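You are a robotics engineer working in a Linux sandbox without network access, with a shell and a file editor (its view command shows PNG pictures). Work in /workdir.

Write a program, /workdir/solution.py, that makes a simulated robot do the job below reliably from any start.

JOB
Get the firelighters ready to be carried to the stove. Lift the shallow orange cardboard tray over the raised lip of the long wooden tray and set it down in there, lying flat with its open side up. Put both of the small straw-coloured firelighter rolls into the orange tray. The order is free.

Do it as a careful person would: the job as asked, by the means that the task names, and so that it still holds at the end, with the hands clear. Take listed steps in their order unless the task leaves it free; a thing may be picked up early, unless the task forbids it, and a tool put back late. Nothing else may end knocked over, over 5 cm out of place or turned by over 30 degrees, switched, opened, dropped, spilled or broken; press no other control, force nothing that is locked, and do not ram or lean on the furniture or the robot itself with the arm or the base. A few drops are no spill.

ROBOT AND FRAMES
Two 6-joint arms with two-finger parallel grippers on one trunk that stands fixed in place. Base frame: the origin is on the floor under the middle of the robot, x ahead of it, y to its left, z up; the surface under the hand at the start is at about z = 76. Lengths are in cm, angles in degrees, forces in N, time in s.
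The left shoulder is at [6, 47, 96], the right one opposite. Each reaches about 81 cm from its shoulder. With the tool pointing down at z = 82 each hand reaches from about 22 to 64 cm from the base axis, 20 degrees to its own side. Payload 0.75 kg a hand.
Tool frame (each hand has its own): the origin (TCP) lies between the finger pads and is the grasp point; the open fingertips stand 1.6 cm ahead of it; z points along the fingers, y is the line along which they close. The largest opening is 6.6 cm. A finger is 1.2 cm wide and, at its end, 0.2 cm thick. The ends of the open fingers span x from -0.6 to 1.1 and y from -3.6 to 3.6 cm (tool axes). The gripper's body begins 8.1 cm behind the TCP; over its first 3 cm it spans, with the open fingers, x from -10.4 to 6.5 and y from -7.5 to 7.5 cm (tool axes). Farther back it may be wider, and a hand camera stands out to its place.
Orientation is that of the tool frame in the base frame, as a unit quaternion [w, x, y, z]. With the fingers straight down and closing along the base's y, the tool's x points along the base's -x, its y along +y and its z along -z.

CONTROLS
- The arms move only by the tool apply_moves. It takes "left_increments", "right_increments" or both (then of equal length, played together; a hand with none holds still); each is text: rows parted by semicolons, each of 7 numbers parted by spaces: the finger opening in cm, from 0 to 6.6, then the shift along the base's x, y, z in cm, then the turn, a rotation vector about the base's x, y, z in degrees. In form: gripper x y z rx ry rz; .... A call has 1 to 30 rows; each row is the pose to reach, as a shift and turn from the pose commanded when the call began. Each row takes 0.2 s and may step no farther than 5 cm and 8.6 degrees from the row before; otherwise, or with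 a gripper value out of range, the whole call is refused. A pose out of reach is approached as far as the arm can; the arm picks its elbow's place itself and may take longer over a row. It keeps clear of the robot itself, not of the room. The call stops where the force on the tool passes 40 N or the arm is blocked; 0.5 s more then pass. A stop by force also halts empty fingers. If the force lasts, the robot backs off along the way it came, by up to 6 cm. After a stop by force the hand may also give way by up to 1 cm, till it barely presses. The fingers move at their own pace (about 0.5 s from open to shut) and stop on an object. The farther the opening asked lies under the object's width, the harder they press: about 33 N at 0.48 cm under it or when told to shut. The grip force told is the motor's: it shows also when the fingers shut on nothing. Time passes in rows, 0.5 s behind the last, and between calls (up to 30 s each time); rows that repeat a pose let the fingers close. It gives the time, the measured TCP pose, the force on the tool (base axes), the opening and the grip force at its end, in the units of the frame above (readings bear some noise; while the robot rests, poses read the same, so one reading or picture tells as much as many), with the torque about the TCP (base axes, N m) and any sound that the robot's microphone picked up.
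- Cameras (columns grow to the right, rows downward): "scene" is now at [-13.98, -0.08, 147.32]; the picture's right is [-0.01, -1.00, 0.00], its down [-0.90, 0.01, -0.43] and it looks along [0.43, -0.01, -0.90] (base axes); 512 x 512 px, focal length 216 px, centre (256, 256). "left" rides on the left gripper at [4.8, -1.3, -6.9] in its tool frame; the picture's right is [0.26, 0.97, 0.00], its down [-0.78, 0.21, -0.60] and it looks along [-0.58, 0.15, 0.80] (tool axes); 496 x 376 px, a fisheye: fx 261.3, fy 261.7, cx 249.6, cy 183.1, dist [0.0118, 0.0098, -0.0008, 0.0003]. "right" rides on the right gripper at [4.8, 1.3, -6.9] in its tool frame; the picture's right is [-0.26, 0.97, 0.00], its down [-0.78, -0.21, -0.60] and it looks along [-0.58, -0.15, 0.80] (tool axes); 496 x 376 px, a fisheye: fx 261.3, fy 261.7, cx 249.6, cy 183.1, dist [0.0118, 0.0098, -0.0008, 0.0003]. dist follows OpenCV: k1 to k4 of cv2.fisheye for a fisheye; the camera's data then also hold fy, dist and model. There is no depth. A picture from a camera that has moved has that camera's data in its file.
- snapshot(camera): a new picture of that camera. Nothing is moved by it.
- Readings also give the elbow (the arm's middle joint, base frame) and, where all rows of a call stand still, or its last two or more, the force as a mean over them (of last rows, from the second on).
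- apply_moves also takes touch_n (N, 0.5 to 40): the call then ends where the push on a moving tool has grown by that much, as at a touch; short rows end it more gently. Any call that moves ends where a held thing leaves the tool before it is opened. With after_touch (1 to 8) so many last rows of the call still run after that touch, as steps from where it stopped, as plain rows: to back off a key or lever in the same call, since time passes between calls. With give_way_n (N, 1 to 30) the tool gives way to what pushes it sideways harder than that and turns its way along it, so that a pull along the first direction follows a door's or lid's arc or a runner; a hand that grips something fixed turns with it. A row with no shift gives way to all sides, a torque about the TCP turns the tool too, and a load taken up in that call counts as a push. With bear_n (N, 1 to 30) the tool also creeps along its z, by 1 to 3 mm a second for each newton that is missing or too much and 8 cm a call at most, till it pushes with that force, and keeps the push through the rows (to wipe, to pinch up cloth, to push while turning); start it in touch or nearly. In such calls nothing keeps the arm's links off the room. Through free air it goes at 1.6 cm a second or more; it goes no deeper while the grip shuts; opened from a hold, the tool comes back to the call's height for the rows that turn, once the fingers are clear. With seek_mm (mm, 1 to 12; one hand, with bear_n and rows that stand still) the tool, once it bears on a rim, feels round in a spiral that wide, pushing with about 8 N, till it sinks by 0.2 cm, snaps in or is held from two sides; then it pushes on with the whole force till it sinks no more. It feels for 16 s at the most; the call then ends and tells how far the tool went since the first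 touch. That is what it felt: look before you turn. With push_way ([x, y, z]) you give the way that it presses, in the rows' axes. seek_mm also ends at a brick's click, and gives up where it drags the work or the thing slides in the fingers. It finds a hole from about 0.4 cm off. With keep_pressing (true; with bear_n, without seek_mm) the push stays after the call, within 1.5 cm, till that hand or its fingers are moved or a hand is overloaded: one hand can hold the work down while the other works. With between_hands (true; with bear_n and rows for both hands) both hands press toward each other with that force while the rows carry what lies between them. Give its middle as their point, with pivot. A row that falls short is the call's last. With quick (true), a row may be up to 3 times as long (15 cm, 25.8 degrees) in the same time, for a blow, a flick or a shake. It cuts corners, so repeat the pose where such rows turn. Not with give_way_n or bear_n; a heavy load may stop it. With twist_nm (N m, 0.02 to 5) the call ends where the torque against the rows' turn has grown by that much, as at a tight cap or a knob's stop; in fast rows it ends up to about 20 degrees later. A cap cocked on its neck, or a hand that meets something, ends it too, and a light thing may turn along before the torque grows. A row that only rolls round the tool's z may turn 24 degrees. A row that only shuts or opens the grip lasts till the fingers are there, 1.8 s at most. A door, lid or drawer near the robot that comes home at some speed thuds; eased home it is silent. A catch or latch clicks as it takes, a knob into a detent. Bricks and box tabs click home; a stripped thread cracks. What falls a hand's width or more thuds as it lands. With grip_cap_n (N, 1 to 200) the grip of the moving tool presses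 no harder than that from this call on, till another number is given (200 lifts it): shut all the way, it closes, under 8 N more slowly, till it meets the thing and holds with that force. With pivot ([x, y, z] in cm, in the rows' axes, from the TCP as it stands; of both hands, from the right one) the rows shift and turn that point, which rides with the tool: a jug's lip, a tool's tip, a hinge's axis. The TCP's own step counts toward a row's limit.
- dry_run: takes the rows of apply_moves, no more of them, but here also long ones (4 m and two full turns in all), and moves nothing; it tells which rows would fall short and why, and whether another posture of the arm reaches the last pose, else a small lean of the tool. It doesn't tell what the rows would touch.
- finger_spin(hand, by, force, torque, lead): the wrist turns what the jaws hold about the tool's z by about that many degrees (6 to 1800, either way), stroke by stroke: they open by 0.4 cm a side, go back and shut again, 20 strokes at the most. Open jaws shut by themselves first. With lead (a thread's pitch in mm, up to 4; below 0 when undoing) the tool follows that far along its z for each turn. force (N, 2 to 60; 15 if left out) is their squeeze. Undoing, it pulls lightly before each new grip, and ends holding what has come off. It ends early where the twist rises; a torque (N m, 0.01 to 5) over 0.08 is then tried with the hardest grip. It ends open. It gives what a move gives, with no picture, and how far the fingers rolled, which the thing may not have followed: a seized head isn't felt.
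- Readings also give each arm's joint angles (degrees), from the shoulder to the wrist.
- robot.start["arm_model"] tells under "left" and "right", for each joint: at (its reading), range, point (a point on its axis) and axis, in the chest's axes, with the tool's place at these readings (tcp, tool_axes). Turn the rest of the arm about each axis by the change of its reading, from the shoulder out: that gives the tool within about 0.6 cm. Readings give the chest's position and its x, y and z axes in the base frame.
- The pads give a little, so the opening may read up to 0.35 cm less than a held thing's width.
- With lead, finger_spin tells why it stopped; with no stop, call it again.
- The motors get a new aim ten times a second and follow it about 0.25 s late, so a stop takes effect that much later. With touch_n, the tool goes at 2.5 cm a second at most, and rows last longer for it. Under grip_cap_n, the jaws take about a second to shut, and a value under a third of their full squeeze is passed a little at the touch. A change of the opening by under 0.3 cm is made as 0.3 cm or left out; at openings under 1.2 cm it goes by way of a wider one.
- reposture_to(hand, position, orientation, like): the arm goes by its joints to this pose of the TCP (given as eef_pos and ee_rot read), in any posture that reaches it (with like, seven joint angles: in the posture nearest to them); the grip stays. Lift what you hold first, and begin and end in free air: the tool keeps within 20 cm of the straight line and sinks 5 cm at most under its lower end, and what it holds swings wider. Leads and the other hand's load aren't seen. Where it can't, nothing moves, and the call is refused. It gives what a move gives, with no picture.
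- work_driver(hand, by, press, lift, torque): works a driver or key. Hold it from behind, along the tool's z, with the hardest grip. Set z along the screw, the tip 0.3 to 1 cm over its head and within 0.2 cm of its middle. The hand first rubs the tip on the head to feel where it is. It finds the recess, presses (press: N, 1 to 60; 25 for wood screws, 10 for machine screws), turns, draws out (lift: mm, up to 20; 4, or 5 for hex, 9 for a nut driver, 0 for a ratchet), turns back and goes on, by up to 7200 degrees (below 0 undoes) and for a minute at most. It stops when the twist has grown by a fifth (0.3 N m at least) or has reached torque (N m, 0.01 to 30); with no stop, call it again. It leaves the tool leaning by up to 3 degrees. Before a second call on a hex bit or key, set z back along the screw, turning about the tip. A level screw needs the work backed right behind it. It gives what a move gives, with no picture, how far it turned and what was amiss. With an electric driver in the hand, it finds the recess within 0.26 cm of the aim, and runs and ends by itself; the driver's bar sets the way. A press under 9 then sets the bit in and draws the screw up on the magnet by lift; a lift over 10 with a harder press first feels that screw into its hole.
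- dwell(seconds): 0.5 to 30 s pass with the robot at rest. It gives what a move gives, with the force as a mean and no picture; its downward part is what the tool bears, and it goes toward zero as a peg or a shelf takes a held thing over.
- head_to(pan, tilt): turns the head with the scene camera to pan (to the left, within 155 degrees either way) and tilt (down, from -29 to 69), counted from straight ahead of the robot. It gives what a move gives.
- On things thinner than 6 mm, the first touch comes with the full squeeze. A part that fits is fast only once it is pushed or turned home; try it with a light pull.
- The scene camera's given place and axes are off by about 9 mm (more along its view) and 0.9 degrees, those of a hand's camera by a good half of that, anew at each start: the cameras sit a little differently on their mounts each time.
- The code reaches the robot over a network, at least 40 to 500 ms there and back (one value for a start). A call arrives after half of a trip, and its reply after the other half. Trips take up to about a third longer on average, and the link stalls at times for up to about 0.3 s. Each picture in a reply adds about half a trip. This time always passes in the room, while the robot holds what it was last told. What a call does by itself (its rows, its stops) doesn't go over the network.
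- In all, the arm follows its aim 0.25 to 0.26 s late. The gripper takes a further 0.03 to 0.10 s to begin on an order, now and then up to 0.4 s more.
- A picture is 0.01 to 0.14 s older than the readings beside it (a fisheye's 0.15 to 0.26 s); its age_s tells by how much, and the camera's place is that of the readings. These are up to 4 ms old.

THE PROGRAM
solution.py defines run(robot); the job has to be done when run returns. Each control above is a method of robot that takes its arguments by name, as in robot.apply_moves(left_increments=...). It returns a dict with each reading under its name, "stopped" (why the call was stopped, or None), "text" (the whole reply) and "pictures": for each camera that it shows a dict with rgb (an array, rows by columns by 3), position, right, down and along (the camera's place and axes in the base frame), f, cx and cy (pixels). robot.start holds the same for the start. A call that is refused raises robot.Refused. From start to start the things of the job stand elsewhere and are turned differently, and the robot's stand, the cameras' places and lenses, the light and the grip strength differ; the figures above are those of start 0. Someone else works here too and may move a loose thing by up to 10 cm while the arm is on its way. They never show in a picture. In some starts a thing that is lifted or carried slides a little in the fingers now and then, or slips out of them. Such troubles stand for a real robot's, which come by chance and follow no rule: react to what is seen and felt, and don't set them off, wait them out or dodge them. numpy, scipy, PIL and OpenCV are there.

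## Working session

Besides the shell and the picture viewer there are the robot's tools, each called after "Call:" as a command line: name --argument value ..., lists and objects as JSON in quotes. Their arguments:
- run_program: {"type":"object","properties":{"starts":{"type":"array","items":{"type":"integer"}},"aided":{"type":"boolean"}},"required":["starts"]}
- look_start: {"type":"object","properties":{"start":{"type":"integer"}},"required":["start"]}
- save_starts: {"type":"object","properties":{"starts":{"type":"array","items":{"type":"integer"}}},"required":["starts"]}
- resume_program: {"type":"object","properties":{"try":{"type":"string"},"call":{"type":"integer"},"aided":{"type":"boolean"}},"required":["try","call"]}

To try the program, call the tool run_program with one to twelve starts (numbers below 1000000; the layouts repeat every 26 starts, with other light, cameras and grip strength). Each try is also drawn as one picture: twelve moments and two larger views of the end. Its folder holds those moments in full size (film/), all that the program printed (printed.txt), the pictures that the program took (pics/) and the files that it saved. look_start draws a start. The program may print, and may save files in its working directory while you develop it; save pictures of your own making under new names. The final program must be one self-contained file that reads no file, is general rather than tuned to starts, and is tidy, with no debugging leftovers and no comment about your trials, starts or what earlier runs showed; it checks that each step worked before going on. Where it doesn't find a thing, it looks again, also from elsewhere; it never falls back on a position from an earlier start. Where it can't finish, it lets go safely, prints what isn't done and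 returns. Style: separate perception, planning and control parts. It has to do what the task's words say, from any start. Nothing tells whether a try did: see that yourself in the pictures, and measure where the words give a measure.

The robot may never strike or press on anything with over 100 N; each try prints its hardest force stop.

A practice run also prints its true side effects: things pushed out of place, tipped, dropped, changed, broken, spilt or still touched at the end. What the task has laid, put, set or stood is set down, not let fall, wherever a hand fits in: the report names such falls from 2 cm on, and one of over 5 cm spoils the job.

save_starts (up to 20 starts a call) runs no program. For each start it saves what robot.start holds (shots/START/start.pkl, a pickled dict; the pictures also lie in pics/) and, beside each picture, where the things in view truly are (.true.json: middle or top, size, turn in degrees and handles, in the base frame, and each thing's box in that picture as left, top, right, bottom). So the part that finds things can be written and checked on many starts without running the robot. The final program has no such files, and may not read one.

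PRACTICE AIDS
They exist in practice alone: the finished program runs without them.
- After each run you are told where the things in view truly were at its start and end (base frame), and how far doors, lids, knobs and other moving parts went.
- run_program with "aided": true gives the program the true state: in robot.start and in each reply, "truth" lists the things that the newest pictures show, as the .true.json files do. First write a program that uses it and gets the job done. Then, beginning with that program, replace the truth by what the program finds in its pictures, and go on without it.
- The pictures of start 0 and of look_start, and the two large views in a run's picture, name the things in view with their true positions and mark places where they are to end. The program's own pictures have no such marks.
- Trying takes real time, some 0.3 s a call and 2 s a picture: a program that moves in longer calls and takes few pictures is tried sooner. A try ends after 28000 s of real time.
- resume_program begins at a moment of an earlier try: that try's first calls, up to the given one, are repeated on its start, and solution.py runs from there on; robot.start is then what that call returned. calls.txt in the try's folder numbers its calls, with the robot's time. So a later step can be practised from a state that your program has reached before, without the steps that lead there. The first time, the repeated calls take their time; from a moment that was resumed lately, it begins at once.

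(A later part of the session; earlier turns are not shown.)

View /workdir/runs/027_start84/film.png

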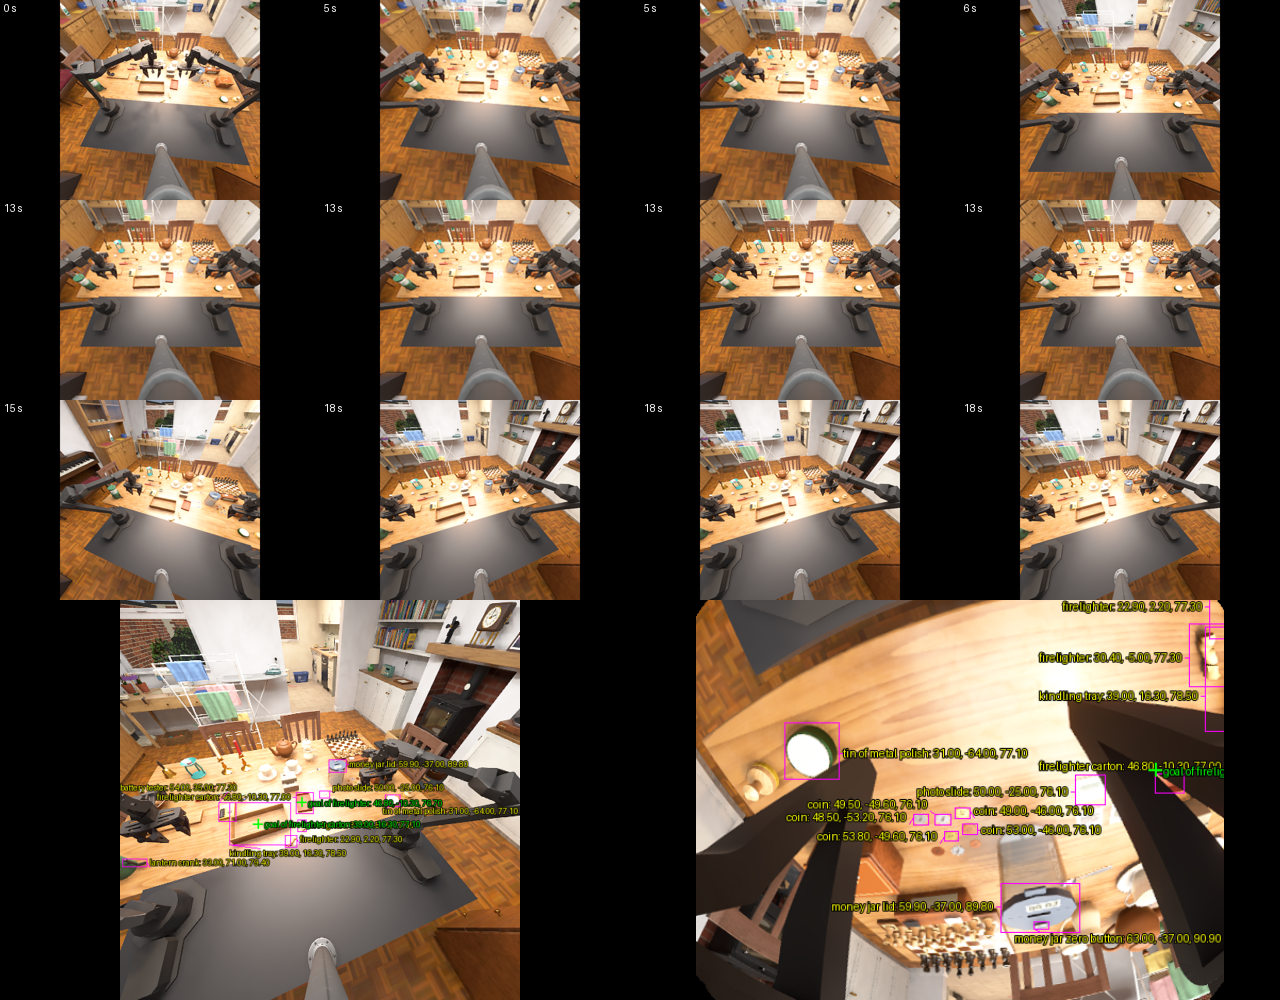

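```bash
cd /workdir && cat src/2a_view.py src/2c_carton.py; ls dev; cat dev/logtail.py | head -30
```

```text
# ======================================================================================
# Perception: pictures
# ======================================================================================

def smoothed(image, sigma):
    return cv2.GaussianBlur(image, (0, 0), sigma)


def grown(mask, radius):
    disc = cv2.getStructuringElement(cv2.MORPH_ELLIPSE, (2 * radius + 1, 2 * radius + 1))
    return cv2.dilate(mask.astype(np.uint8), disc) > 0


def ramp(values, low, high):
    return np.clip((values - low) / (high - low), 0, 1)


def hump(values, rise_from, rise_to, fall_from, fall_to):
    return ramp(values, rise_from, rise_to) * ramp(values, fall_to, fall_from)


WOOD = 0.475    # the table's redness
ORANGE = 0.6    # redness above which a pixel belongs to the carton rather than to wood


class View:
    """A picture, its camera and the colour maps that tell the things apart."""

    def __init__(self, picture, mount_error=(0, 0, 0)):
        left, _, right = np.linalg.svd(np.array([picture["right"], picture["down"], picture["along"]], float))
        self.axes = left @ right
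        self.eye = picture["position"] + np.asarray(mount_error) @ self.axes
        self.focal = np.array([picture["f"], picture.get("fy", picture["f"])])
        self.centre = np.array([picture["cx"], picture["cy"]])
        self.fisheye = picture["dist"] if picture.get("model") == "fisheye" else None
        self.rgb = picture["rgb"].astype(np.float32)

        red, green, blue = np.moveaxis(smoothed(self.rgb, 0.5 if self.fisheye is None else 1.0), -1, 0)
        self.brightness = np.log(red + green + blue + 30)
        self.shading = np.log(green + blue + 30)
        self.warmth = (red - blue) / (red + 30)
        washed_out = ramp(red, 245, 255) * ramp(green, 140, 180)
        self.redness = (red - green) / (np.abs(red - blue) + 8) + 0.05 * washed_out
        self.yellowness = (1.55 * green - 0.6 * red - blue) * (0.5 / (green + 30) + 0.5 / 255)
        self.hidden = (self.warmth < 0.17) & (red < 150)    # the robot's dark grey, and deep shade

    def lens_gain(self, angle):
        return np.polyval([*self.fisheye[::-1], 1.0], angle ** 2)

    def project(self, points):
        seen = (points - self.eye) @ self.axes.T
        if self.fisheye is None:
            scale = 1 / np.maximum(seen[..., 2], 1e-3)
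        else:
            aside = norm(seen[..., :2]) + 1e-9
            angle = np.arctan2(aside, seen[..., 2])
            scale = angle * self.lens_gain(angle) / aside
        return self.centre + self.focal * seen[..., :2] * scale[..., None]

    def rays(self, pixels):
        flat = (pixels - self.centre) / self.focal
        radius = norm(flat) + 1e-9
        angle = np.arctan(radius)
        if self.fisheye is not None:
            for _ in range(6):
                angle = radius / self.lens_gain(angle)
        return np.concatenate([flat * (np.sin(angle) / radius)[..., None], np.cos(angle)[..., None]], -1) @ self.axes

    def at(self, image, pixels, outside=0.0):
        """The values of a map at these pixels."""
        where = np.moveaxis(pixels, -1, 0)[::-1]
        return ndimage.map_coordinates(image.astype(np.float32), where, order=1, cval=outside)

    def shows(self, pixels):
        return self.at(self.hidden, pixels, outside=1.0) < 0.3

    def silhouette(self, points):
        """The mask of a convex body, given by points on it."""
        mask = np.zeros(self.hidden.shape, np.uint8)
        cv2.fillConvexPoly(mask, cv2.convexHull(np.round(self.project(points)).astype(np.int32)), 1)
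        return mask > 0


def hand_view(picture, mount_error, tool, opening):
    """A hand camera's picture with the fingers marked as hiding it."""
    view = View(picture, mount_error)
    for side, back in product((-1, 1), range(8)):
        piece = np.concatenate([finger_section(opening, side, back), finger_section(opening, side, back + 1)])
        view.hidden |= view.silhouette(transform(tool, piece))
    return view


def measure_mount_error(pictures, tool):
    """How far a hand camera sits off its given place (camera axes), from where it sees the open fingertips.

    The pictures show the fingers over different ground; the last was taken at this tool pose.
    """
    views = [View(picture) for picture in pictures]
    view = views[-1]
    dark = np.all([(each.warmth < 0.42) & (each.rgb[..., 0] < 125) for each in views], axis=0)
    dark = ndimage.binary_opening(dark, np.ones((3, 3)))
    tips = transform(tool, np.array([[0.7, -3.4, FINGERTIP[2]], [0.7, 3.4, FINGERTIP[2]]]))
    expected, seen = view.project(tips), []
    for pixel in expected:
        corner = np.maximum(np.round(pixel).astype(int) - 60, 0)
        blobs, count = ndimage.label(dark[corner[1]:corner[1] + 120, corner[0]:corner[0] + 120])
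        if not count:
            return None
        finger = np.argwhere(blobs == np.bincount(blobs.ravel())[1:].argmax() + 1)[:, ::-1] + corner
        seen.append(finger[np.argmax(finger @ [0.45 * np.sign(expected[:, 0].mean() - pixel[0]), -1])])
    fit = least_squares(lambda error: (view.project(tips - error @ view.axes) - seen).ravel(), np.zeros(3))
    return fit.x if np.abs(fit.fun).max() < 3.5 and norm(fit.x) < 3.0 else None


@dataclass
class Area:
    """A level grid, for looking at pictures from above."""
    middle: np.ndarray
    half: tuple
    cell: float

    @property
    def points(self):
        x, y = (np.arange(-half, half + self.cell / 2, self.cell) for half in self.half)
        return self.middle + np.stack(np.meshgrid(x, y, 0.0, indexing="ij"), -1)[:, :, 0]

    def patch(self, yaw, along, across):
        """A kernel that averages over a turned rectangle, given by its extents."""
        reach = int(np.hypot(np.abs(along).max(), np.abs(across).max()) / self.cell) + 1
        x, y = np.mgrid[-reach:reach + 1, -reach:reach + 1] * self.cell
        cos, sin = np.cos(np.radians(yaw)), np.sin(np.radians(yaw))
        kernel = np.ones(x.shape, np.float32)
        for values, (low, high) in ((cos * x + sin * y, along), (cos * y - sin * x, across)):
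            kernel *= np.clip(np.minimum(values - low, high - values) / self.cell + 0.5, 0, 1)
        return kernel / kernel.sum()


def averaged(image, kernel):
    return cv2.filter2D(image.astype(np.float32), -1, kernel, borderType=cv2.BORDER_CONSTANT)


class Overhead:
    """A picture redrawn from above at one height."""

    def __init__(self, view, area):
        self.view, self.area, self.points = view, area, area.points
        self.pixels = view.project(self.points)
        self.seen = view.shows(self.pixels)
        self.yellowness = self.map(view.yellowness)
        self.shading = self.map(view.shading)
        self.roughness = np.abs(self.shading - smoothed(self.shading, 1.0 / area.cell))

    def map(self, image):
        return self.view.at(image, self.pixels)

    def covered_by(self, thing, margin):
        rays = self.points - self.view.eye
        return beyond_outline(thing, self.view.eye, rays / norm(rays)[..., None]) < margin

    def lifted_to(self, z):
        """Where the lines of sight to the grid pass another height."""
        eye = self.view.eye
        return eye + (self.points - eye) * (z - eye[2]) / (self.area.middle[2] - eye[2])

    def creases(self):
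        """How much the shading changes in all directions at once; grain and straight edges give little."""
        slope = np.stack(np.gradient(self.shading, self.area.cell))
        x, y = slope / (np.hypot(*slope) + 0.4) * ndimage.binary_erosion(self.seen, iterations=3)
        xx, xy, yy = (smoothed(moment, 0.7 / self.area.cell) for moment in (x * x, x * y, y * y))
        return np.sqrt(np.maximum((xx + yy) / 2 - np.hypot((xx - yy) / 2, xy), 0))

    def burnt_out(self):
        return self.map(self.view.rgb[..., 1]) > 245

    def busy(self):
        """Where there is anything but plain wood."""
        return (smoothed(self.roughness, 0.4 / self.area.cell) > 0.055) | ~self.seen

    def dark(self):
        """Where it is much darker than the lit table top, or a little darker and greyer, as behind clear plastic."""
        red, warmth = np.log(self.map(self.view.rgb[..., 0]) + 30), self.map(self.view.warmth)
        grey = (red < np.percentile(red, 70) - 0.17) & (warmth < np.median(warmth) - 0.03)
        return (self.shading < np.percentile(self.shading, 70) - 0.42) | grey | ~self.seen

    def off_table(self):
        """The floor and the robot's deck in front of the table's edge."""
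        lower = ndimage.binary_closing(self.dark() | self.covered_by(DECK, 0.0), np.ones((7, 1)), border_value=1)
        depth = ndimage.median_filter(np.logical_and.accumulate(lower, axis=0).sum(0), int(40 / self.area.cell))
        return np.arange(len(lower))[:, None] < depth


def measure_tint(picture):
    """The gain on green that takes a strong colour cast out of a camera, judged by the table's wood."""
    view = View(picture)
    top = Overhead(view, Area(WORK_MIDDLE, (14, 30), 0.5))
    red, green, blue = (top.map(channel) for channel in np.moveaxis(smoothed(view.rgb, 1.0), -1, 0))
    wood = top.seen & (red < 248) & (top.map(view.warmth) > 0.25) & (np.abs(top.map(view.redness) - WOOD) < 0.18)
    if wood.mean() < 0.05:
        return 1.0
    gain = np.median((red - WOOD * (red - blue + 8))[wood] / green[wood])
    return gain - np.clip(gain - 1, -0.02, 0.02)


def tinted(picture, gain):
    rgb = picture["rgb"].astype(np.float32)
    rgb[..., 1] *= 1 + (gain - 1) * ramp(rgb[..., 1], 255, 225)
    return dict(picture, rgb=rgb)


# ======================================================================================
# Perception: the carton
# ======================================================================================

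BOX_EDGES = np.array([(corner, corner | bit) for corner in range(8) for bit in (1, 2, 4) if not corner & bit])


def beyond_outline(thing, eye, rays):
    """By how far rays pass outside of a box's outline; negative within it."""
    corners = thing.corners - eye
    normals = np.cross(corners[BOX_EDGES[:, 0]], corners[BOX_EDGES[:, 1]])
    normals *= (-np.sign(normals @ corners.mean(0)) / norm(normals))[:, None]
    bounding = normals[np.max(normals @ corners.T, axis=1) < 1e-6]
    return np.max(rays @ bounding.T, axis=-1, initial=-1.0) * norm(corners.mean(0))


def zero_crossings(field):
    """Where a map changes its sign between neighbouring pixels, as (column, row)."""
    points = []
    for step in np.eye(2, dtype=int):
        here, there = field[:field.shape[0] - step[0], :field.shape[1] - step[1]], field[step[0]:, step[1]:]
        crossed = (here > 0) != (there > 0)
        points.append(np.argwhere(crossed) + (here / np.where(crossed, here - there, 1))[crossed][:, None] * step)
    return np.concatenate(points)[:, ::-1]


def behind_rim(tray, eye, rays):
    """Whether rays graze or hit the wooden tray's rim on their way down."""
    reach = (tray.centre[2] + TRAY.half[2] - eye[2]) / np.minimum(rays[:, 2], -1e-3)
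    at_rim = eye + reach[:, None] * rays
    eye_side = np.sign(tray.local(eye)[:2]) * tray.local(at_rim)[:, :2] > TRAY.half[:2] - TRAY.wall - 0.9
    return np.any(eye_side & (np.abs(tray.local(eye)[:2]) > TRAY.half[:2] - 2.0), axis=-1)


def ray_hull(rays):
    """The corner rays of a bundle's convex hull, and the outward normals of its sides."""
    middle = rays.mean(0)
    flat = rays @ np.linalg.svd(middle[None])[2][1:].T / np.maximum(rays @ middle, 0.05)[:, None]
    corners = rays[cv2.convexHull(flat.astype(np.float32), returnPoints=False)[:, 0]]
    normals = np.cross(corners, np.roll(corners, 1, axis=0))
    return corners, normals * (-np.sign(normals @ middle) / (norm(normals) + 1e-12))[:, None]


class OrangeEdge:
    """The outer edge of the orange patch near an expected carton, as far as nothing hides it."""

    def __init__(self, view, carton, margin, tray=None, level=ORANGE, held_roll=None):
        self.eye, self.rays = view.eye, np.empty((0, 3))
        self.pixel = norm(carton.centre - view.eye) / view.focal[0]
        close = view.fisheye is not None
        field = (smoothed(view.redness, 1.5) if close else view.redness) - level
        solid = ndimage.binary_opening((field > 0) & ~view.hidden, np.ones((5, 5) if close else (2, 2)))
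        covered = np.zeros_like(solid)
        if held_roll is not None:
            ring = np.array([(0, np.cos(angle), np.sin(angle)) for angle in np.linspace(0, 2 * np.pi, 12)]) * 1.75
            sleeve = np.concatenate([ring + (x, 0, 0) for x in (-3.8, 0, 3.8)])
            covered = view.silhouette(transform(held_roll.pose, sleeve))
        blobs, count = ndimage.label(solid | covered)
        pixels = np.argwhere(solid)[::11 if close else 1]
        members, outside = blobs[tuple(pixels.T)], beyond_outline(carton, view.eye, view.rays(pixels[:, ::-1]))
        size, near, within = (np.bincount(members, outside < limit, count + 1) for limit in (np.inf, margin, 1.0))
        belongs = (near > 0.5 * size) & ((near > 0.1 * near.max()) | (within > 0.02 * near.max()))
        patch = belongs[blobs] & solid
        if patch.sum() < 30:
            return

        pixels = zero_crossings(field)
        pixels = pixels[view.at(grown(patch, 2) & ~grown(view.hidden, 6 if close else 2) & ~covered, pixels) > 0.9]
        rays = view.rays(pixels)
        self.hull, normals = ray_hull(view.rays(np.argwhere(patch & ~ndimage.binary_erosion(patch))[:, ::-1]))
        rays = rays[np.abs(np.max(rays @ normals.T, axis=1)) * view.focal[0] < (5.0 if close else 1.6)]
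        if tray is not None:
            rays = rays[~behind_rim(tray, view.eye, rays)]
        self.rays = rays[::1 + len(rays) // 400]

    def fit(self, guess, leeway, frame=None, start=(0, 0, 0, 0, 0, 0)):
        """The carton's pose whose outline lies on the edge, and its misfit.

        leeway is how far the guess may be off, as a shift and a turn in the given frame. A last
        unknown takes up that blur moves the whole edge in or out by about a pixel.
        """
        frame = guess.pose if frame is None else frame
        leeway = np.append(leeway, 0.5 * self.pixel)
        within_frame = np.linalg.inv(frame) @ guess.pose
        rays = np.concatenate([self.rays, self.hull])
        on_edge = np.arange(len(rays)) < len(self.rays)
        weights = np.sqrt(np.where(on_edge, 40 / len(self.rays), 15 / len(self.hull)))

        def carton(step):
            return Thing(CARTON, frame @ pose(step[:3], step[3:6]) @ within_frame)

        def misfits(step, scale):
            off = (beyond_outline(carton(step), self.eye, rays) + step[6]) / scale
            off = np.where(on_edge, off, np.maximum(off, 0))
            return np.concatenate([weights * np.sign(off) * np.sqrt(np.log1p(off ** 2)), step / leeway])

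        step = np.append(start, 0.0)
        for scale in (2.0, 0.7, max(0.2, self.pixel)):
            result = least_squares(misfits, step, args=(scale,), x_scale=leeway, ftol=1e-4, max_nfev=30)
            step = result.x
        return carton(step), result.cost

    def agreement(self, carton):
        """The share of the edge that lies on this carton's outline."""
        return np.mean(np.abs(beyond_outline(carton, self.eye, self.rays)) < 0.35)


def find_carton(view, tray):
    """The carton in a picture of the head camera, taken as lying flat, and how badly that fits."""
    area = Area(WORK_MIDDLE + 1.5 * UP, WORK_HALF, 0.5)
    pixels = view.project(area.points)
    orange = view.at((view.redness > ORANGE) & ~view.hidden, pixels) > 0.5
    blobs, count = ndimage.label(~grown(~grown(ndimage.binary_opening(orange), 5), 5))
    found = []
    for blob in (blobs == label for label in range(1, count + 1)):
        if not 25 < blob.sum() * area.cell ** 2 < 230:
            continue
        (x, y), _, angle = cv2.minAreaRect(area.points[blob][:, :2].astype(np.float32))
        for yaw in (angle, angle + 90):
            guess = lying(CARTON, x, y, yaw, tray)
            edge = OrangeEdge(view, guess, 2.0, tray if tray.surrounds(guess.centre) else None)
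            if len(edge.rays) > 25:
                found.append(edge.fit(guess, np.array([4, 4, 0.15, 0.3, 0.3, 20])))
    DBG.update(carton=sorted([(round(c,1),t.centre.round()) for t,c in found],key=lambda f:f[0]))
    return min(found, key=lambda fit: fit[1], default=(None, np.inf))


def share_in_view(view, carton):
    """How much of the carton's floor shows orange; a mere sliver would fit many poses."""
    pixels = view.project(transform(carton.pose, Area(np.zeros(3), CARTON.half[:2], 1.0).points))
    return np.mean(view.shows(pixels) & (view.at(view.redness, pixels) > ORANGE))


def carton_in_sight(view, guess, tray):
    """The carton near this guess in a hand camera's picture, lying flat or leaning; None if it is not there."""
    edge = OrangeEdge(view, guess, 5.0, tray if tray.surrounds(guess.centre) else None)
    if len(edge.rays) < 60:
        return None
    carton, misfit = edge.fit(guess, np.array([3, 3, 0.6, 4, 4, 12]))
    DBG['sight']=[round(misfit,1),round(edge.agreement(carton),2),round(carton.tilt)]
    if misfit > 4.0 or carton.tilt > LEVEL:
        starts = [(0, 0, 2, *lean, 0) for lean in ((25, 0), (-25, 0), (0, 20), (0, -20))] + [(0, 0, 5, 0, 0, 0)]
        fits = [edge.fit(guess, np.array([4, 4, 3, 25, 25, 25]), start=start) for start in starts]
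        fits = [fit for fit in fits if stands_firm(fit[0], tray)]
        carton, misfit = min([(carton, misfit - 3.0), *fits], key=lambda fit: fit[1])
        DBG['sight']+=[round(misfit,1),round(edge.agreement(carton),2),round(carton.tilt)]
    DBG['share']=share_in_view(view, carton)
    return carton if edge.agreement(carton) > 0.7 and share_in_view(view, carton) > 0.25 else None


def carton_under_roll(view, guess, tray, roll):
    """The carton near this guess, lying flat, as far as a held roll lets it be seen; None if it is not there."""
    edge = OrangeEdge(view, guess, 5.0, tray if tray.surrounds(guess.centre) else None, held_roll=roll)
    if len(edge.rays) < 40:
        return None
    leeway = 1.0 if guess.measured else 3.0
    carton, _ = edge.fit(guess, np.array([leeway, leeway, 0.6, 4, 4, 12]))
    DBG['sight']=[round(_,1),round(edge.agreement(carton),2),round(carton.tilt)]
    return carton if edge.agreement(carton) > 0.7 and carton.tilt < LEVEL else None


def stands_firm(carton, tray):
    """Whether the table or the tray could bear the carton in this pose."""
    lowest = carton.corners[:, 2].min() - TABLE_Z
    on_rim = tray.distance(transform(carton.pose, underside(CARTON))).min() < 2.5
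    return -1.2 < lowest < 2.0 or (0 < lowest < TRAY.size[2] + 1.2 and on_rim)


def held_carton(view, guess, tool):
    """The carton as it hangs in the fingers by one wall; None if it does not."""
    edge = OrangeEdge(view, guess, 3.0)
    if len(edge.rays) < 60:
        return None
    pinch = tool @ pose(FINGERTIP - 0.6 * UP)
    carton, misfit = edge.fit(guess, np.array([2, 0.15, 0.6, 8, 12, 4]), pinch)
    if misfit > 6.0:
        starts = [(0, 0, 0, 0, swing, 0) for swing in (-50, -25, 25, 50)]
        starts += [(0, 0, 0, droop, 0, 0) for droop in (-25, 25)]
        fits = [edge.fit(guess, np.array([2, 0.2, 0.8, 20, 35, 6]), pinch, start) for start in starts]
        carton, misfit = min([(carton, misfit - 2.0), *fits], key=lambda fit: fit[1])
    DBG['held']=[round(misfit,1),round(edge.agreement(carton),2),round(carton.tilt)]
    return carton if misfit < 20 and edge.agreement(carton) > 0.7 else None


def carried_carton(view, guess):
    """The carton in the fingers, in a picture of the head camera; None if too little of it shows.

    The worse the picture fits, the closer the result is kept to the guess.
    """
    fits = []
    for level, handicap in ((ORANGE + 0.05, 0.0), (ORANGE, 4.0)):    # its shadow may pass the lower level too
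        edge = OrangeEdge(view, guess, 3.5, level=level)
        if len(edge.rays) >= 30:
            carton, misfit = edge.fit(guess, np.array([2, 2, 0.2, 2, 2, 6]))
            fits.append((carton, misfit + handicap))
    carton, misfit = min(fits, key=lambda fit: fit[1], default=(None, np.inf))
    DBG['carried']=[round(f[1],1) for f in fits]
    if misfit > 26:
        return None
    step = carton.centre - guess.centre
    return Thing(CARTON, shifted(guess.pose, step * max(1 - 0.08 * misfit / (norm(step) + 1e-9), 0)))
aided_job.py
along.pkl
build.py
data.py
devbuild.py
events.py
final_016.py
final_020.py
final_022.py
final_027.py
geo.py
ghost.npy
lib.py
lint.py
logs.py
logtail.py
notes.py
pics.py
plantest.py
probe1.py
probe2.py
raw.py
sets.py
show.py
src_020
src_025
src_027
sub.py
t_68.py
t_71.py
t_along.py
t_car2.py
t_car3.py
t_carried.py
t_carton.py
t_carton2.py
t_cast.py
t_cast2.py
t_comb.py
t_crop.py
t_edge.py
t_feat.py
t_follow.py
t_fric.py
t_fuse.py
t_ghost.py
t_glare.py
t_ground.py
t_head.py
t_head2.py
t_heap.py
t_held.py
t_incarton.py
t_inhand.py
t_jar.py
t_lean.py
t_maps.py
t_moves.py
t_place.py
t_roll.py
t_roll2.py
t_roll3.py
t_share.py
t_slid.py
t_tray.py
t_under.py
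trace.py


DBG = {}
_P = []
def note(kind, job, *a):
    import copy
    r = lambda v: np.round(np.asarray(v, float), 1).tolist()
    th = lambda t: None if t is None else (r(t.centre), round(t.yaw), round(t.tilt))
    s = job.scene; d = {'offset': r(job.link.offset[:2])}
    if kind in ('survey', 'inspect'):
        d.update(tray=th(s.tray), carton=th(s.carton), packed=[th(x) for x in s.packed], loose=[th(x) for x in s.loose])
        if kind == 'survey': d.update(tsc=[float(x[0]) for x in DBG.get('tray', [])[:2]], cc=[float(x[0]) for x in DBG.get('carton', [])[:2]], spots=[(float(l), r(p)) for l, p in DBG.get('spots', [])])
        else: d.update(f=[(r(p), np.round(f, 2).tolist()) for p, f in DBG.pop('f', []) if f[0] > .1])
    elif kind == 'carton': d.update(seen=th(a[0]), was=th(s.carton), fit=r(DBG.pop('sight', [])))
    elif kind == 'roll': d.update(seen=th(a[0]), was=th(a[1]), f=[(r(p), np.round(f, 2).tolist()) for p, f in DBG.pop('f', []) if f[0] > .1])
    elif kind == 'plan':
        t = a[0]; tool = t.thing.pose @ t.grasp
        d.update(hand=t.hand, thing=t.thing.shape.name, at=th(t.thing), to=th(Thing(t.thing.shape, t.place)), into=t.container and t.container.shape.name, cost=round(float(t.cost), 1), opening=float(t.opening), lean=round(float(norm(lean_and_heading(tool)[0]))))
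    elif kind == 'load': d.update(load=th(a[0]), grasp=r(a[1].grasp[:3, 3]), fit=r(DBG.pop('held', [])), rise=round(float(DBG.pop('rise', 0)), 2))
    elif kind == 'carried': d.update(seen=th(a[0]), load=th(a[1]), fit=r(DBG.pop('carried', [])))
    else: d.update(v=r(a[0]))
    _P[0].notes.append((len(_P[0].log) - 1, kind, d))
class _Proxy:
    def __init__(s, robot):
        for h in (*HANDS, 'scene'):
            if h not in robot.start.setdefault('pictures', {}): robot.start['pictures'][h] = robot.snapshot(camera=h)['pictures'][h]
        s._r = robot; s.start = robot.start; s.Refused = robot.Refused; s.log = [('start', {}, s._pack(robot.start), '')]; s.notes = []
    def _pack(s, o):
        o = dict(o); o['pictures'] = {c: dict(p, rgb=cv2.imencode('.png', p['rgb'])[1]) for c, p in o.get('pictures', {}).items()}; return o
    def __getattr__(s, name):
```

```bash
cd /workdir && python - <<'E'
from PIL import Image
ims=[Image.open(f'runs/027_start84/pics/{n}_scene.png').convert('RGB') for n in ('005','008','010','012')]
out=Image.new('RGB',(1280,1000))
for i,(im,box) in enumerate(zip(ims,[(160,170,320,295),(160,130,320,255),(200,190,360,315),(110,210,270,335)])):
    out.paste(im.crop(box).resize((640,500),Image.BICUBIC),((i%2)*640,(i//2)*500))
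out.save('v/a.png')
E
```

```text
(no output)
```

View /workdir/v/a.png

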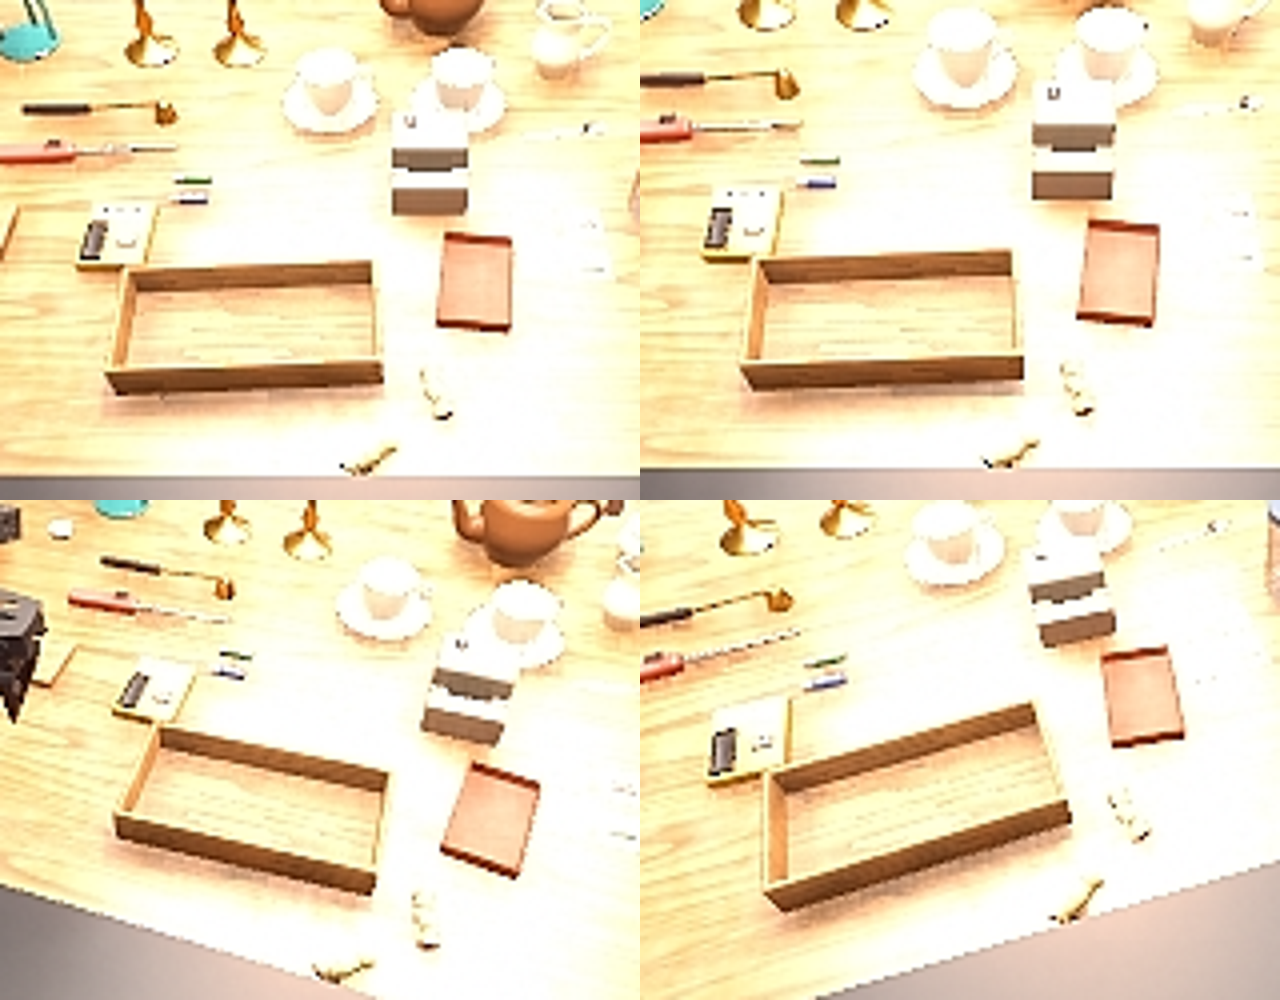

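```bash
cd /workdir && cat dev/lib.py dev/pics.py dev/sets.py dev/t_carton2.py dev/t_glare.py dev/data.py | head -150; cat runs/027_start84/pics/005_scene.json; ls shots | head -80 | tr '\n' ' '
```

```text
import glob,sys,time
sys.path.insert(0,'/workdir/dev')
DBG={}; ORANGE=0.62
for f in sorted(glob.glob('/workdir/src/[1-4]*.py')): exec(compile(open(f).read(),f,'exec'))
from sets import get,parked; from show import sheet,lab; import geo
np.set_printoptions(precision=2,suppress=True,linewidth=200)
NAMES={CARTON:'firelighter carton',TRAY:'kindling tray',ROLL:'firelighter'}
def truth(e,sh):
    out=[]
    for t in e['T']:
        if t['name']==NAMES[sh]: x=Thing(sh,level_poses(*t['centre'],t['yaw'])); x.true_tilt=t.get('tilt',0); out.append(x)
    return out
def dyaw(a,b): return (a.yaw-b.yaw+90)%180-90
def outline(im,view,th,col,s=1):
    c=th.corners
    for i in range(8):
        for b in (1,2,4):
            if not i&b: cv2.polylines(im,[np.round(((view.project(np.linspace(c[i],c[i|b],12))+.5)*s-.5)*16).astype(np.int32)],False,col,1,cv2.LINE_AA,4)
def toolpose(rd,h):
    P,R=geo.tool(rd,h); m=np.eye(4); m[:3,:3]=R; m[:3,3]=P; return m
_M={}
def mount(D,e):
    k=(e['run'],e['cam'])
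    if k not in _M:
        S=[x for x in D if x['run']==e['run'] and x['cam']==e['cam'] and x['rd'][e['cam']+'_finger_gap']>6.5][:2]
        _M[k]=measure_mount_error([x['pic'] for x in S],toolpose(S[-1]['rd'],e['cam'])) if S else None
    return _M[k]
def view(D,e):
    if e['cam']=='scene': return View(e['pic'])
    m=mount(D,e); return hand_view(e['pic'],np.zeros(3) if m is None else m,toolpose(e['rd'],e['cam']),e['rd'][e['cam']+'_finger_gap'])
def dim(v,label):
    im=v.rgb.astype(np.uint8).copy(); im[v.hidden]=im[v.hidden]//2+np.array([0,0,70],np.uint8); return lab(im,label)
import sys,glob; sys.path.insert(0,'/workdir/dev')
from logs import *; from show import *
ims=[]
for spec in sys.argv[1:]:
    r,ii=spec.split(':'); L=load(glob.glob(f'/workdir/runs/*{r}')[-1]); ii=[int(x) for x in ii.split(',')]
    for i,c,p,rd,T,tag in shots(L):
        if i in ii: ims.append(lab(p['rgb'] if c!='scene' else cv2.resize(p['rgb'][110:298,132:380],(496,376),interpolation=cv2.INTER_CUBIC),f'{r[-3:]}:{i}'))
sheet(ims,4,'/workdir/v/a.png',.75)
"""pictures with truth: lists of dict(id, cam, pic, rd, T)"""
import sys,os,pickle,glob; sys.path.insert(0,'/workdir/dev')
from logs import *; from data import start
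JOB=('firelighter carton','kindling tray','firelighter')
def build(runs):
    out=[]
    for s in range(40):
        d,T=start(s)
        for c in T: out.append(dict(id=f's{s}',cam=c,pic=d['pictures'][c],rd=d,T=T[c],tag='start',run=f's{s}',i=0))
    for r in runs:
        if not os.path.exists(r+'/log.pkl'): continue
        for i,c,p,rd,T,tag in shots(load(r)):
            if T and i>0: out.append(dict(id=f"{r.split('/')[-1].replace('_start','-')}:{i}",cam=c,pic=p,rd={k:v for k,v in rd.items() if k not in('pictures','truth','text')},T=T,tag=tag,run=r,i=i))
    return out
def get(): return pickle.load(open('/tmp/sets.pkl','rb'))
def parked(e): return e['cam']=='scene' and e['tag']!='start' and e['rd']['left_eef_pos'][1]>35 and e['rd']['right_eef_pos'][1]<-35
if __name__=='__main__':
    o=build(sys.argv[1:]); pickle.dump(o,open('/tmp/sets.pkl','wb')); print(len(o),sum(map(parked,o)))
from lib import *
import pickle,os
D=get(); R=[]
C=pickle.load(open('/tmp/trays.pkl','rb')) if os.path.exists('/tmp/trays.pkl') else {}
for e in D:
    if e['cam']!='scene' or not(parked(e) or e['tag']=='start') or not truth(e,TRAY) or not truth(e,CARTON): continue
    v=View(e['pic'])
    if e['id'] not in C: C[e['id']]=find_tray(v).pose
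    t=Thing(TRAY,C[e['id']]); TT=truth(e,TRAY)[0]; T=truth(e,CARTON)[0]; t0=time.time()
    c,cost=find_carton(v,t)
    if c is None: print(e['id'],'none'); continue
    rel=t.local(c.centre)*np.sign(t.pose[:3,0]@TT.pose[:3,0])-TT.local(T.centre)
    f=DBG['carton']; other=min([s for s,p in f if norm(p-f[0][1])>6],default=99)
    r=[*rel[:2],(dyaw(c,t)-dyaw(T,TT)+90)%180-90,cost,f[1][0],other,T.centre[2]>77.4,time.time()-t0]; R.append(r)
    if norm(rel[:2])>.8 or cost>22 or other<60 or abs(r[2])>3: print(e['id'],np.array(r),T.true_tilt)
pickle.dump(C,open('/tmp/trays.pkl','wb'))
R=np.array(R)
for k in(0,1): r=R[R[:,6]==k]; print(len(r),np.median(r,0),r.std(0),sep='\n')
from lib import *
from logs import load,shots
L=load('/workdir/runs/018_start1018'); g=measure_tint(L[0][2]['pictures']['left']); print(g)
rows=[]
for i,c,p,rd,T,tag in shots(L):
    if i not in (49,54,98,117,151): continue
    v=hand_view(tinted(p,g),np.zeros(3),toolpose(rd,c),rd[c+'_finger_gap']); m=np.array([35.5,17.6,77.25]); DBG['f']=[]
    rolls_in_sight(v,m)
    for q,f in DBG['f']:
        if norm(q-m[:2])<4: print(i,q,f)
    top=Overhead(v,Area(m+0.3*UP,(7,7),0.2)); y=ndimage.grey_closing(top.yellowness,footprint=grown(np.pad([[True]],3),3)); cr=top.creases()
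    def G(a,lo,hi): return np.repeat((ramp(a,lo,hi)*255).astype(np.uint8)[...,None],3,-1)
    ims=[np.stack([top.map(v.rgb[...,k]) for k in range(3)],-1).clip(0,255).astype(np.uint8),G(y,-.05,.25),G(cr,0,.4),G(y+.5*cr,0,.4),G(top.map(v.redness),-.1,.6),G(top.shading,5.4,6.3)]
    rows.append(np.hstack([cv2.resize(x,None,fx=2.6,fy=2.6) for x in ims]))
cv2.imwrite('/workdir/v/a.png',np.vstack(rows)[...,::-1])
import pickle,json,os,numpy as np
def start(s):
    d=pickle.load(open(f'/workdir/shots/{s}/start.pkl','rb')); T={}
    for c in ['scene','left','right']:
        T[c]=json.load(open(f'/workdir/shots/{s}/pics/000_{c}.true.json'))['things']
    return d,T
def named(T,n): return [t for t in T if t['name']==n]
{"position": [-12.68, -0.0, 148.42], "right": [-0.0001, -1.0, 0.0], "down": [-0.8188, 0.0001, -0.5741], "along": [0.5741, 0.0, -0.8188], "f": 193.6, "cx": 256.0, "cy": 256.0, "age_s": 0.135}0 1 10 1000 1001 1002 1003 1004 1005 1006 1007 1008 1009 1010 1011 1012 1013 1014 1015 1016 1017 1018 1019 11 12 13 14 15 16 17 18 19 2 20 21 22 23 24 25 26 27 28 29 3 30 31 32 33 34 35 36 37 38 39 4 5 6 7 71 8 9 
```

```bash
cd /workdir && cat src/2d_rolls.py src/2e_ground.py
```

```text
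# ======================================================================================
# Perception: the rolls
# ======================================================================================

ROLL_ENDS = np.array([(-2.6, 0, 0), (2.6, 0, 0)])
ROLL_AXIS = np.linspace((-2, 0, 0), (2, 0, 0), 9)
ROLL_CORE = ((-2.6, 2.6), (-0.75, 0.75))
ROLL_SIDES = [((-2.6, 2.6), (1.7, 2.7)), ((-2.6, 2.6), (-2.7, -1.7)),
              ((3.6, 4.6), (-1.0, 1.0)), ((-4.6, -3.6), (-1.0, 1.0))]


def roll_spots(top, cue, yaws, least):
    """Roll-sized spots where a map is higher than round them, as (contrast, roll)."""
    if not top.seen.any():
        return []
    cue = np.where(top.seen, cue, np.median(cue[top.seen]))
    contrasts = []
    for yaw in yaws:
        sides = np.sort([averaged(cue, top.area.patch(yaw, *side)) for side in ROLL_SIDES], axis=0)
        contrasts.append(averaged(cue, top.area.patch(yaw, *ROLL_CORE)) - sides[2:].mean(0))
    contrast, turn = np.max(contrasts, axis=0), np.argmax(contrasts, axis=0)
    peaks = (contrast == ndimage.maximum_filter(contrast, int(3.2 / top.area.cell) | 1)) & (contrast > least)
    return [(contrast[i, j], Thing(ROLL, level_poses(*top.points[i, j], yaws[turn[i, j]])))
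            for i, j in np.argwhere(peaks)]


def footprint(top, roll, half_length, half_width):
    return np.all(np.abs(roll.local(top.points)[..., :2]) < (half_length, half_width), axis=-1)


def likely_rolls(view, tray, carton):
    """What looks like a roll from afar, as (likeness, roll): yellowish, lumpy and on its own."""
    top = Overhead(view, Area(WORK_MIDDLE + 1.4 * UP, WORK_HALF, 0.4))
    explained = top.covered_by(tray, 1.0) | top.covered_by(carton, 1.0) | grown(top.off_table(), 3)
    busy = top.busy() & ~explained
    rim = tray.distance(top.lifted_to(RIM_Z)) < 0.5
    redness, creases = top.map(view.redness), top.creases()
    found = []
    for contrast, roll in roll_spots(top, top.yellowness, np.arange(0, 180, 15), 0.025):
        core, body = footprint(top, roll, 2.6, 0.9), footprint(top, roll, 3.0, 1.3)
        ring = footprint(top, roll, 6.0, 4.4) & ~footprint(top, roll, 4.2, 2.6)
        colour = (hump(np.percentile(top.yellowness[core], 80), 0.07, 0.12, 0.21, 0.3)
                  * ramp(redness[core].mean(), 0.52, 0.36)
                  * (0.5 + 0.5 * ramp(np.percentile(redness[core], 10), -0.08, 0.04)))
        lumpy = ramp(np.percentile(creases[core], 15), 0.02, 0.09)
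        alone = ((1 - 0.8 * ramp(busy[ring].mean(), 0.08, 0.35)) * (1 - 0.8 * ramp(rim[core].mean(), 0.25, 0.6))
                 * ramp(top.seen[body].mean(), 0.6, 0.95))
        likeness = ramp(contrast, 0.0, 0.08) * colour * lumpy * alone
        found.append((likeness, lying(ROLL, *roll.centre[:2], roll.yaw, tray)))
    return found


def aligned(roll, other):
    return abs(roll.pose[:3, 0] @ other.pose[:3, 0]) > 0.9


def best_first(spots):
    return [roll for _, roll in sorted(spots, key=lambda spot: -spot[0])]


def apart(rolls):
    """Of rolls that overlap, the first."""
    kept = []
    for roll in rolls:
        axis = transform(roll.pose, ROLL_AXIS) * (1, 1, 0)
        if all(other.distance(axis).min() > 0.3 for other in kept):
            kept.append(roll)
    return kept


def roll_on(top, body):
    """The roll that covers a patch, and the patch's length and width."""
    points = top.points[body]
    spread, axes = np.linalg.eigh(np.cov(points[:, :2].T))
    roll = Thing(ROLL, level_poses(*points.mean(0), np.degrees(np.arctan2(*axes[::-1, 1]))))
    return roll, np.sqrt(12 * np.abs(spread[::-1]))


def halves(top, blob):
    """The two roll-shaped parts into which a straight cut divides a patch; none if there is no such cut."""
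    cuts = [(0.5, ())]
    for angle, share in product(np.radians(np.arange(0, 180, 10)), (42, 50, 58)):
        across = top.points @ (np.cos(angle), np.sin(angle), 0)
        side = across < np.percentile(across[blob], share)
        parts = (blob & side, blob & ~side)
        cuts.append((np.mean([norm((roll_on(top, part)[1] - (6.8, 2.2)) / (3, 1)) for part in parts]), parts))
    DBG.setdefault('cut',[]).append(round(float(min(c[0] for c in cuts[1:])),2))
    return min(cuts, key=lambda cut: cut[0])[1]


def straw_patches(top, straw):
    """Guesses at the rolls in a map, as (contrast, patch, roll); two that touch each other are cut apart."""
    for contrast, spot in roll_spots(top, straw, np.arange(0, 180, 10), 0.06):
        core = footprint(top, spot, 2.6, 0.75)
        patch = ndimage.binary_opening((straw > straw[core].mean() - 0.45 * contrast) & top.seen, np.ones((3, 3)))
        yield contrast, patch, spot
        blob = ndimage.binary_propagation(patch & core, mask=patch)
        if contrast > 0.16 and 23 < blob.sum() * top.area.cell ** 2 < 42:
            for half in halves(top, blob):
                yield contrast, half | patch & ~blob, roll_on(top, half)[0]


def without_highlights(top):
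    """The yellowness, with small gaps and larger burnt-out spots filled in from round them."""
    small, large = (ndimage.grey_closing(top.yellowness, footprint=grown(np.pad([[True]], radius), radius))
                    for radius in (3, 6))
    return np.where(top.burnt_out(), large, small)


def rolls_in_sight(view, middle, expected=None):
    """The rolls that a hand camera sees round this point, taken to lie at its height; the clearest first.

    In a glare, a faint one counts too if it lies as the expected roll does.
    """
    top = Overhead(view, Area(middle + 0.3 * UP, (11, 11), 0.2))
    yellowness, redness, creases = without_highlights(top), top.map(view.redness), top.creases()
    found = []
    for contrast, patch, roll in straw_patches(top, yellowness + 0.5 * creases):
        for _ in range(3):
            body = patch & footprint(top, roll, 4.4, 1.9)
            roll, (length, width) = roll_on(top, body) if body.sum() > 50 else (roll, (0, 0))
        if not length:
            continue
        core = footprint(top, roll, 2.6, 0.7)
        ring = footprint(top, roll, 5.5, 3.4) & ~footprint(top, roll, 4.4, 1.9)
        on_orange = contrast > 0.15 and np.mean(redness[ring] > ORANGE) > 0.45    # which tints the roll too
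        colour = 1.0 if on_orange else (ramp(np.median(yellowness[body]), 0.06, 0.11)
                                        * hump(np.median(redness[body]), -0.05, 0.05, 0.40, 0.48))
        size = hump(length, 4.5, 5.8, 8.5, 9.8) * hump(width, 1.3, 1.8, 2.5, 3.2)
        lumpy = ramp(np.percentile(creases[core], 15), 0.12, 0.17 if on_orange else 0.22)
        alone = ramp(contrast, 0.06, 0.12) * ramp(patch[core].mean(), 0.55, 0.9) * ramp(patch[ring].mean(), 0.5, 0.05)
        likeness = colour * size * lumpy * alone
        DBG.setdefault('f',[]).append((roll.centre[:2],np.array([likeness,contrast,length,width,colour,lumpy,alone,np.median(yellowness[body]),np.median(redness[body]),top.burnt_out()[core].mean()])))
        as_expected = expected and norm(roll.centre - expected.centre) < 2.8 and aligned(roll, expected)
        if likeness > (0.1 if as_expected and top.burnt_out()[core].mean() > 0.4 else 0.32):
            found.append((likeness * contrast, Thing(ROLL, shifted(roll.pose, -0.3 * UP), measured=True)))
    return apart(best_first(found))


def spot_taken(view, roll, others):
    """Whether a roll's spot in the carton is hidden, or covered by something that is none of the other rolls."""
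    pixels = view.project(transform(roll.pose, ROLL_AXIS))
    taken = ~view.shows(pixels) | (view.at(view.redness, pixels) < WOOD)
    for other in others:
        taken &= beyond_outline(other, view.eye, view.rays(pixels)) > 0.6
    return taken.mean() > 0.6


def leans_on(roll, other):
    """Whether a roll meets another with its end, and so may lie on top of it."""
    gap = min(b.distance(transform(a.pose, ROLL_ENDS)).min() for a, b in ((roll, other), (other, roll)))
    return gap < 0.7 and not aligned(roll, other)


def slid_roll(view, roll, tool):
    """A held roll, shifted along itself to where the hand camera sees its end; as it was if that is not clear."""
    outward = roll.pose[:3, 0] * np.sign(roll.pose[:3, 0] @ tool[:3, 0])
    slides = np.arange(-3.4, 3.4, 0.1)
    ends = roll.centre + (ROLL.half[0] + slides)[:, None] * outward
    ends += 0.8 * np.sign((ends - view.eye) @ outward)[:, None] * UP    # the outline is the end's top or its bottom
    strip = ends[:, None] + np.array([[-0.4], [0], [0.4]]) * roll.pose[:3, 1]
    redness = view.at(view.redness, view.project(strip)).mean(1)
    rise = np.convolve(np.clip(redness, 0.28, ORANGE), np.repeat([1, -1], 6) / 6, "valid")
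    DBG['rise']=rise.max()
    if rise.max() < 0.1:
        return roll
    first = np.argmax((rise > 0.1) & (rise == ndimage.maximum_filter1d(rise, 11)))
    return Thing(ROLL, shifted(roll.pose, slides[first + 6] * outward))


# ======================================================================================
# Perception: free table, and other things that stand on it
# ======================================================================================

class Ground:
    """Where the table is bare, and where strange things may rise from it."""
    CELL = 0.5
    HEIGHTS = 26        # layers of 1 cm
    HEADROOM = 3        # a thing's lit top is not part of its dark side

    def __init__(self, view, things):
        top = Overhead(view, Area(WORK_MIDDLE + (6, 0, 0), np.add(WORK_HALF, (8, 8)), self.CELL))
        self.origin = top.points[0, 0]
        ours = np.any([top.covered_by(thing, 1.6) for thing in things], axis=0)
        off_table = top.off_table()

        warmth = top.map(view.warmth)
        strange = top.busy() | top.dark() | (smoothed(warmth, 3.0) - warmth > 0.06)
        plain = ~ndimage.binary_opening(strange, np.ones((2, 2)))
        self.bare = ndimage.distance_transform_edt((plain | ours) & ~off_table) * self.CELL

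        sides = ndimage.binary_opening(top.dark() & ~ours & ~grown(off_table, 3), np.ones((6, 6)))
        sides = ndimage.binary_closing(sides, np.ones((19, 3)))
        standing, layers = sides, []
        for height in range(self.HEIGHTS):
            rays = top.points + max(height - self.HEADROOM, 0) * UP - view.eye
            behind = view.eye + rays * (TABLE_Z - view.eye[2]) / rays[..., 2:]
            standing = standing & (self.look_up(sides.astype(float), behind) > 0.5)
            layers.append(ndimage.maximum_filter1d(standing, 17, axis=0, origin=8, mode="constant"))
        solid = np.stack(layers, -1)
        DBG['heights']=solid.sum(-1); DBG['top']=top
        self.space = (ndimage.distance_transform_edt(~solid, (self.CELL, self.CELL, 1.0)) if solid.any()
                      else np.full(solid.shape, 99.0))

    def look_up(self, grid, points):
        where = (points - self.origin) / (self.CELL, self.CELL, 1.0)
        return ndimage.map_coordinates(grid, np.moveaxis(where, -1, 0)[:grid.ndim], order=1, mode="nearest")

    def room(self, points):
        """How much bare table there is round these points."""
        return self.look_up(self.bare, points)

    def distance(self, points):
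        """How far points are from the tall strange things."""
        return self.look_up(self.space, points)
```

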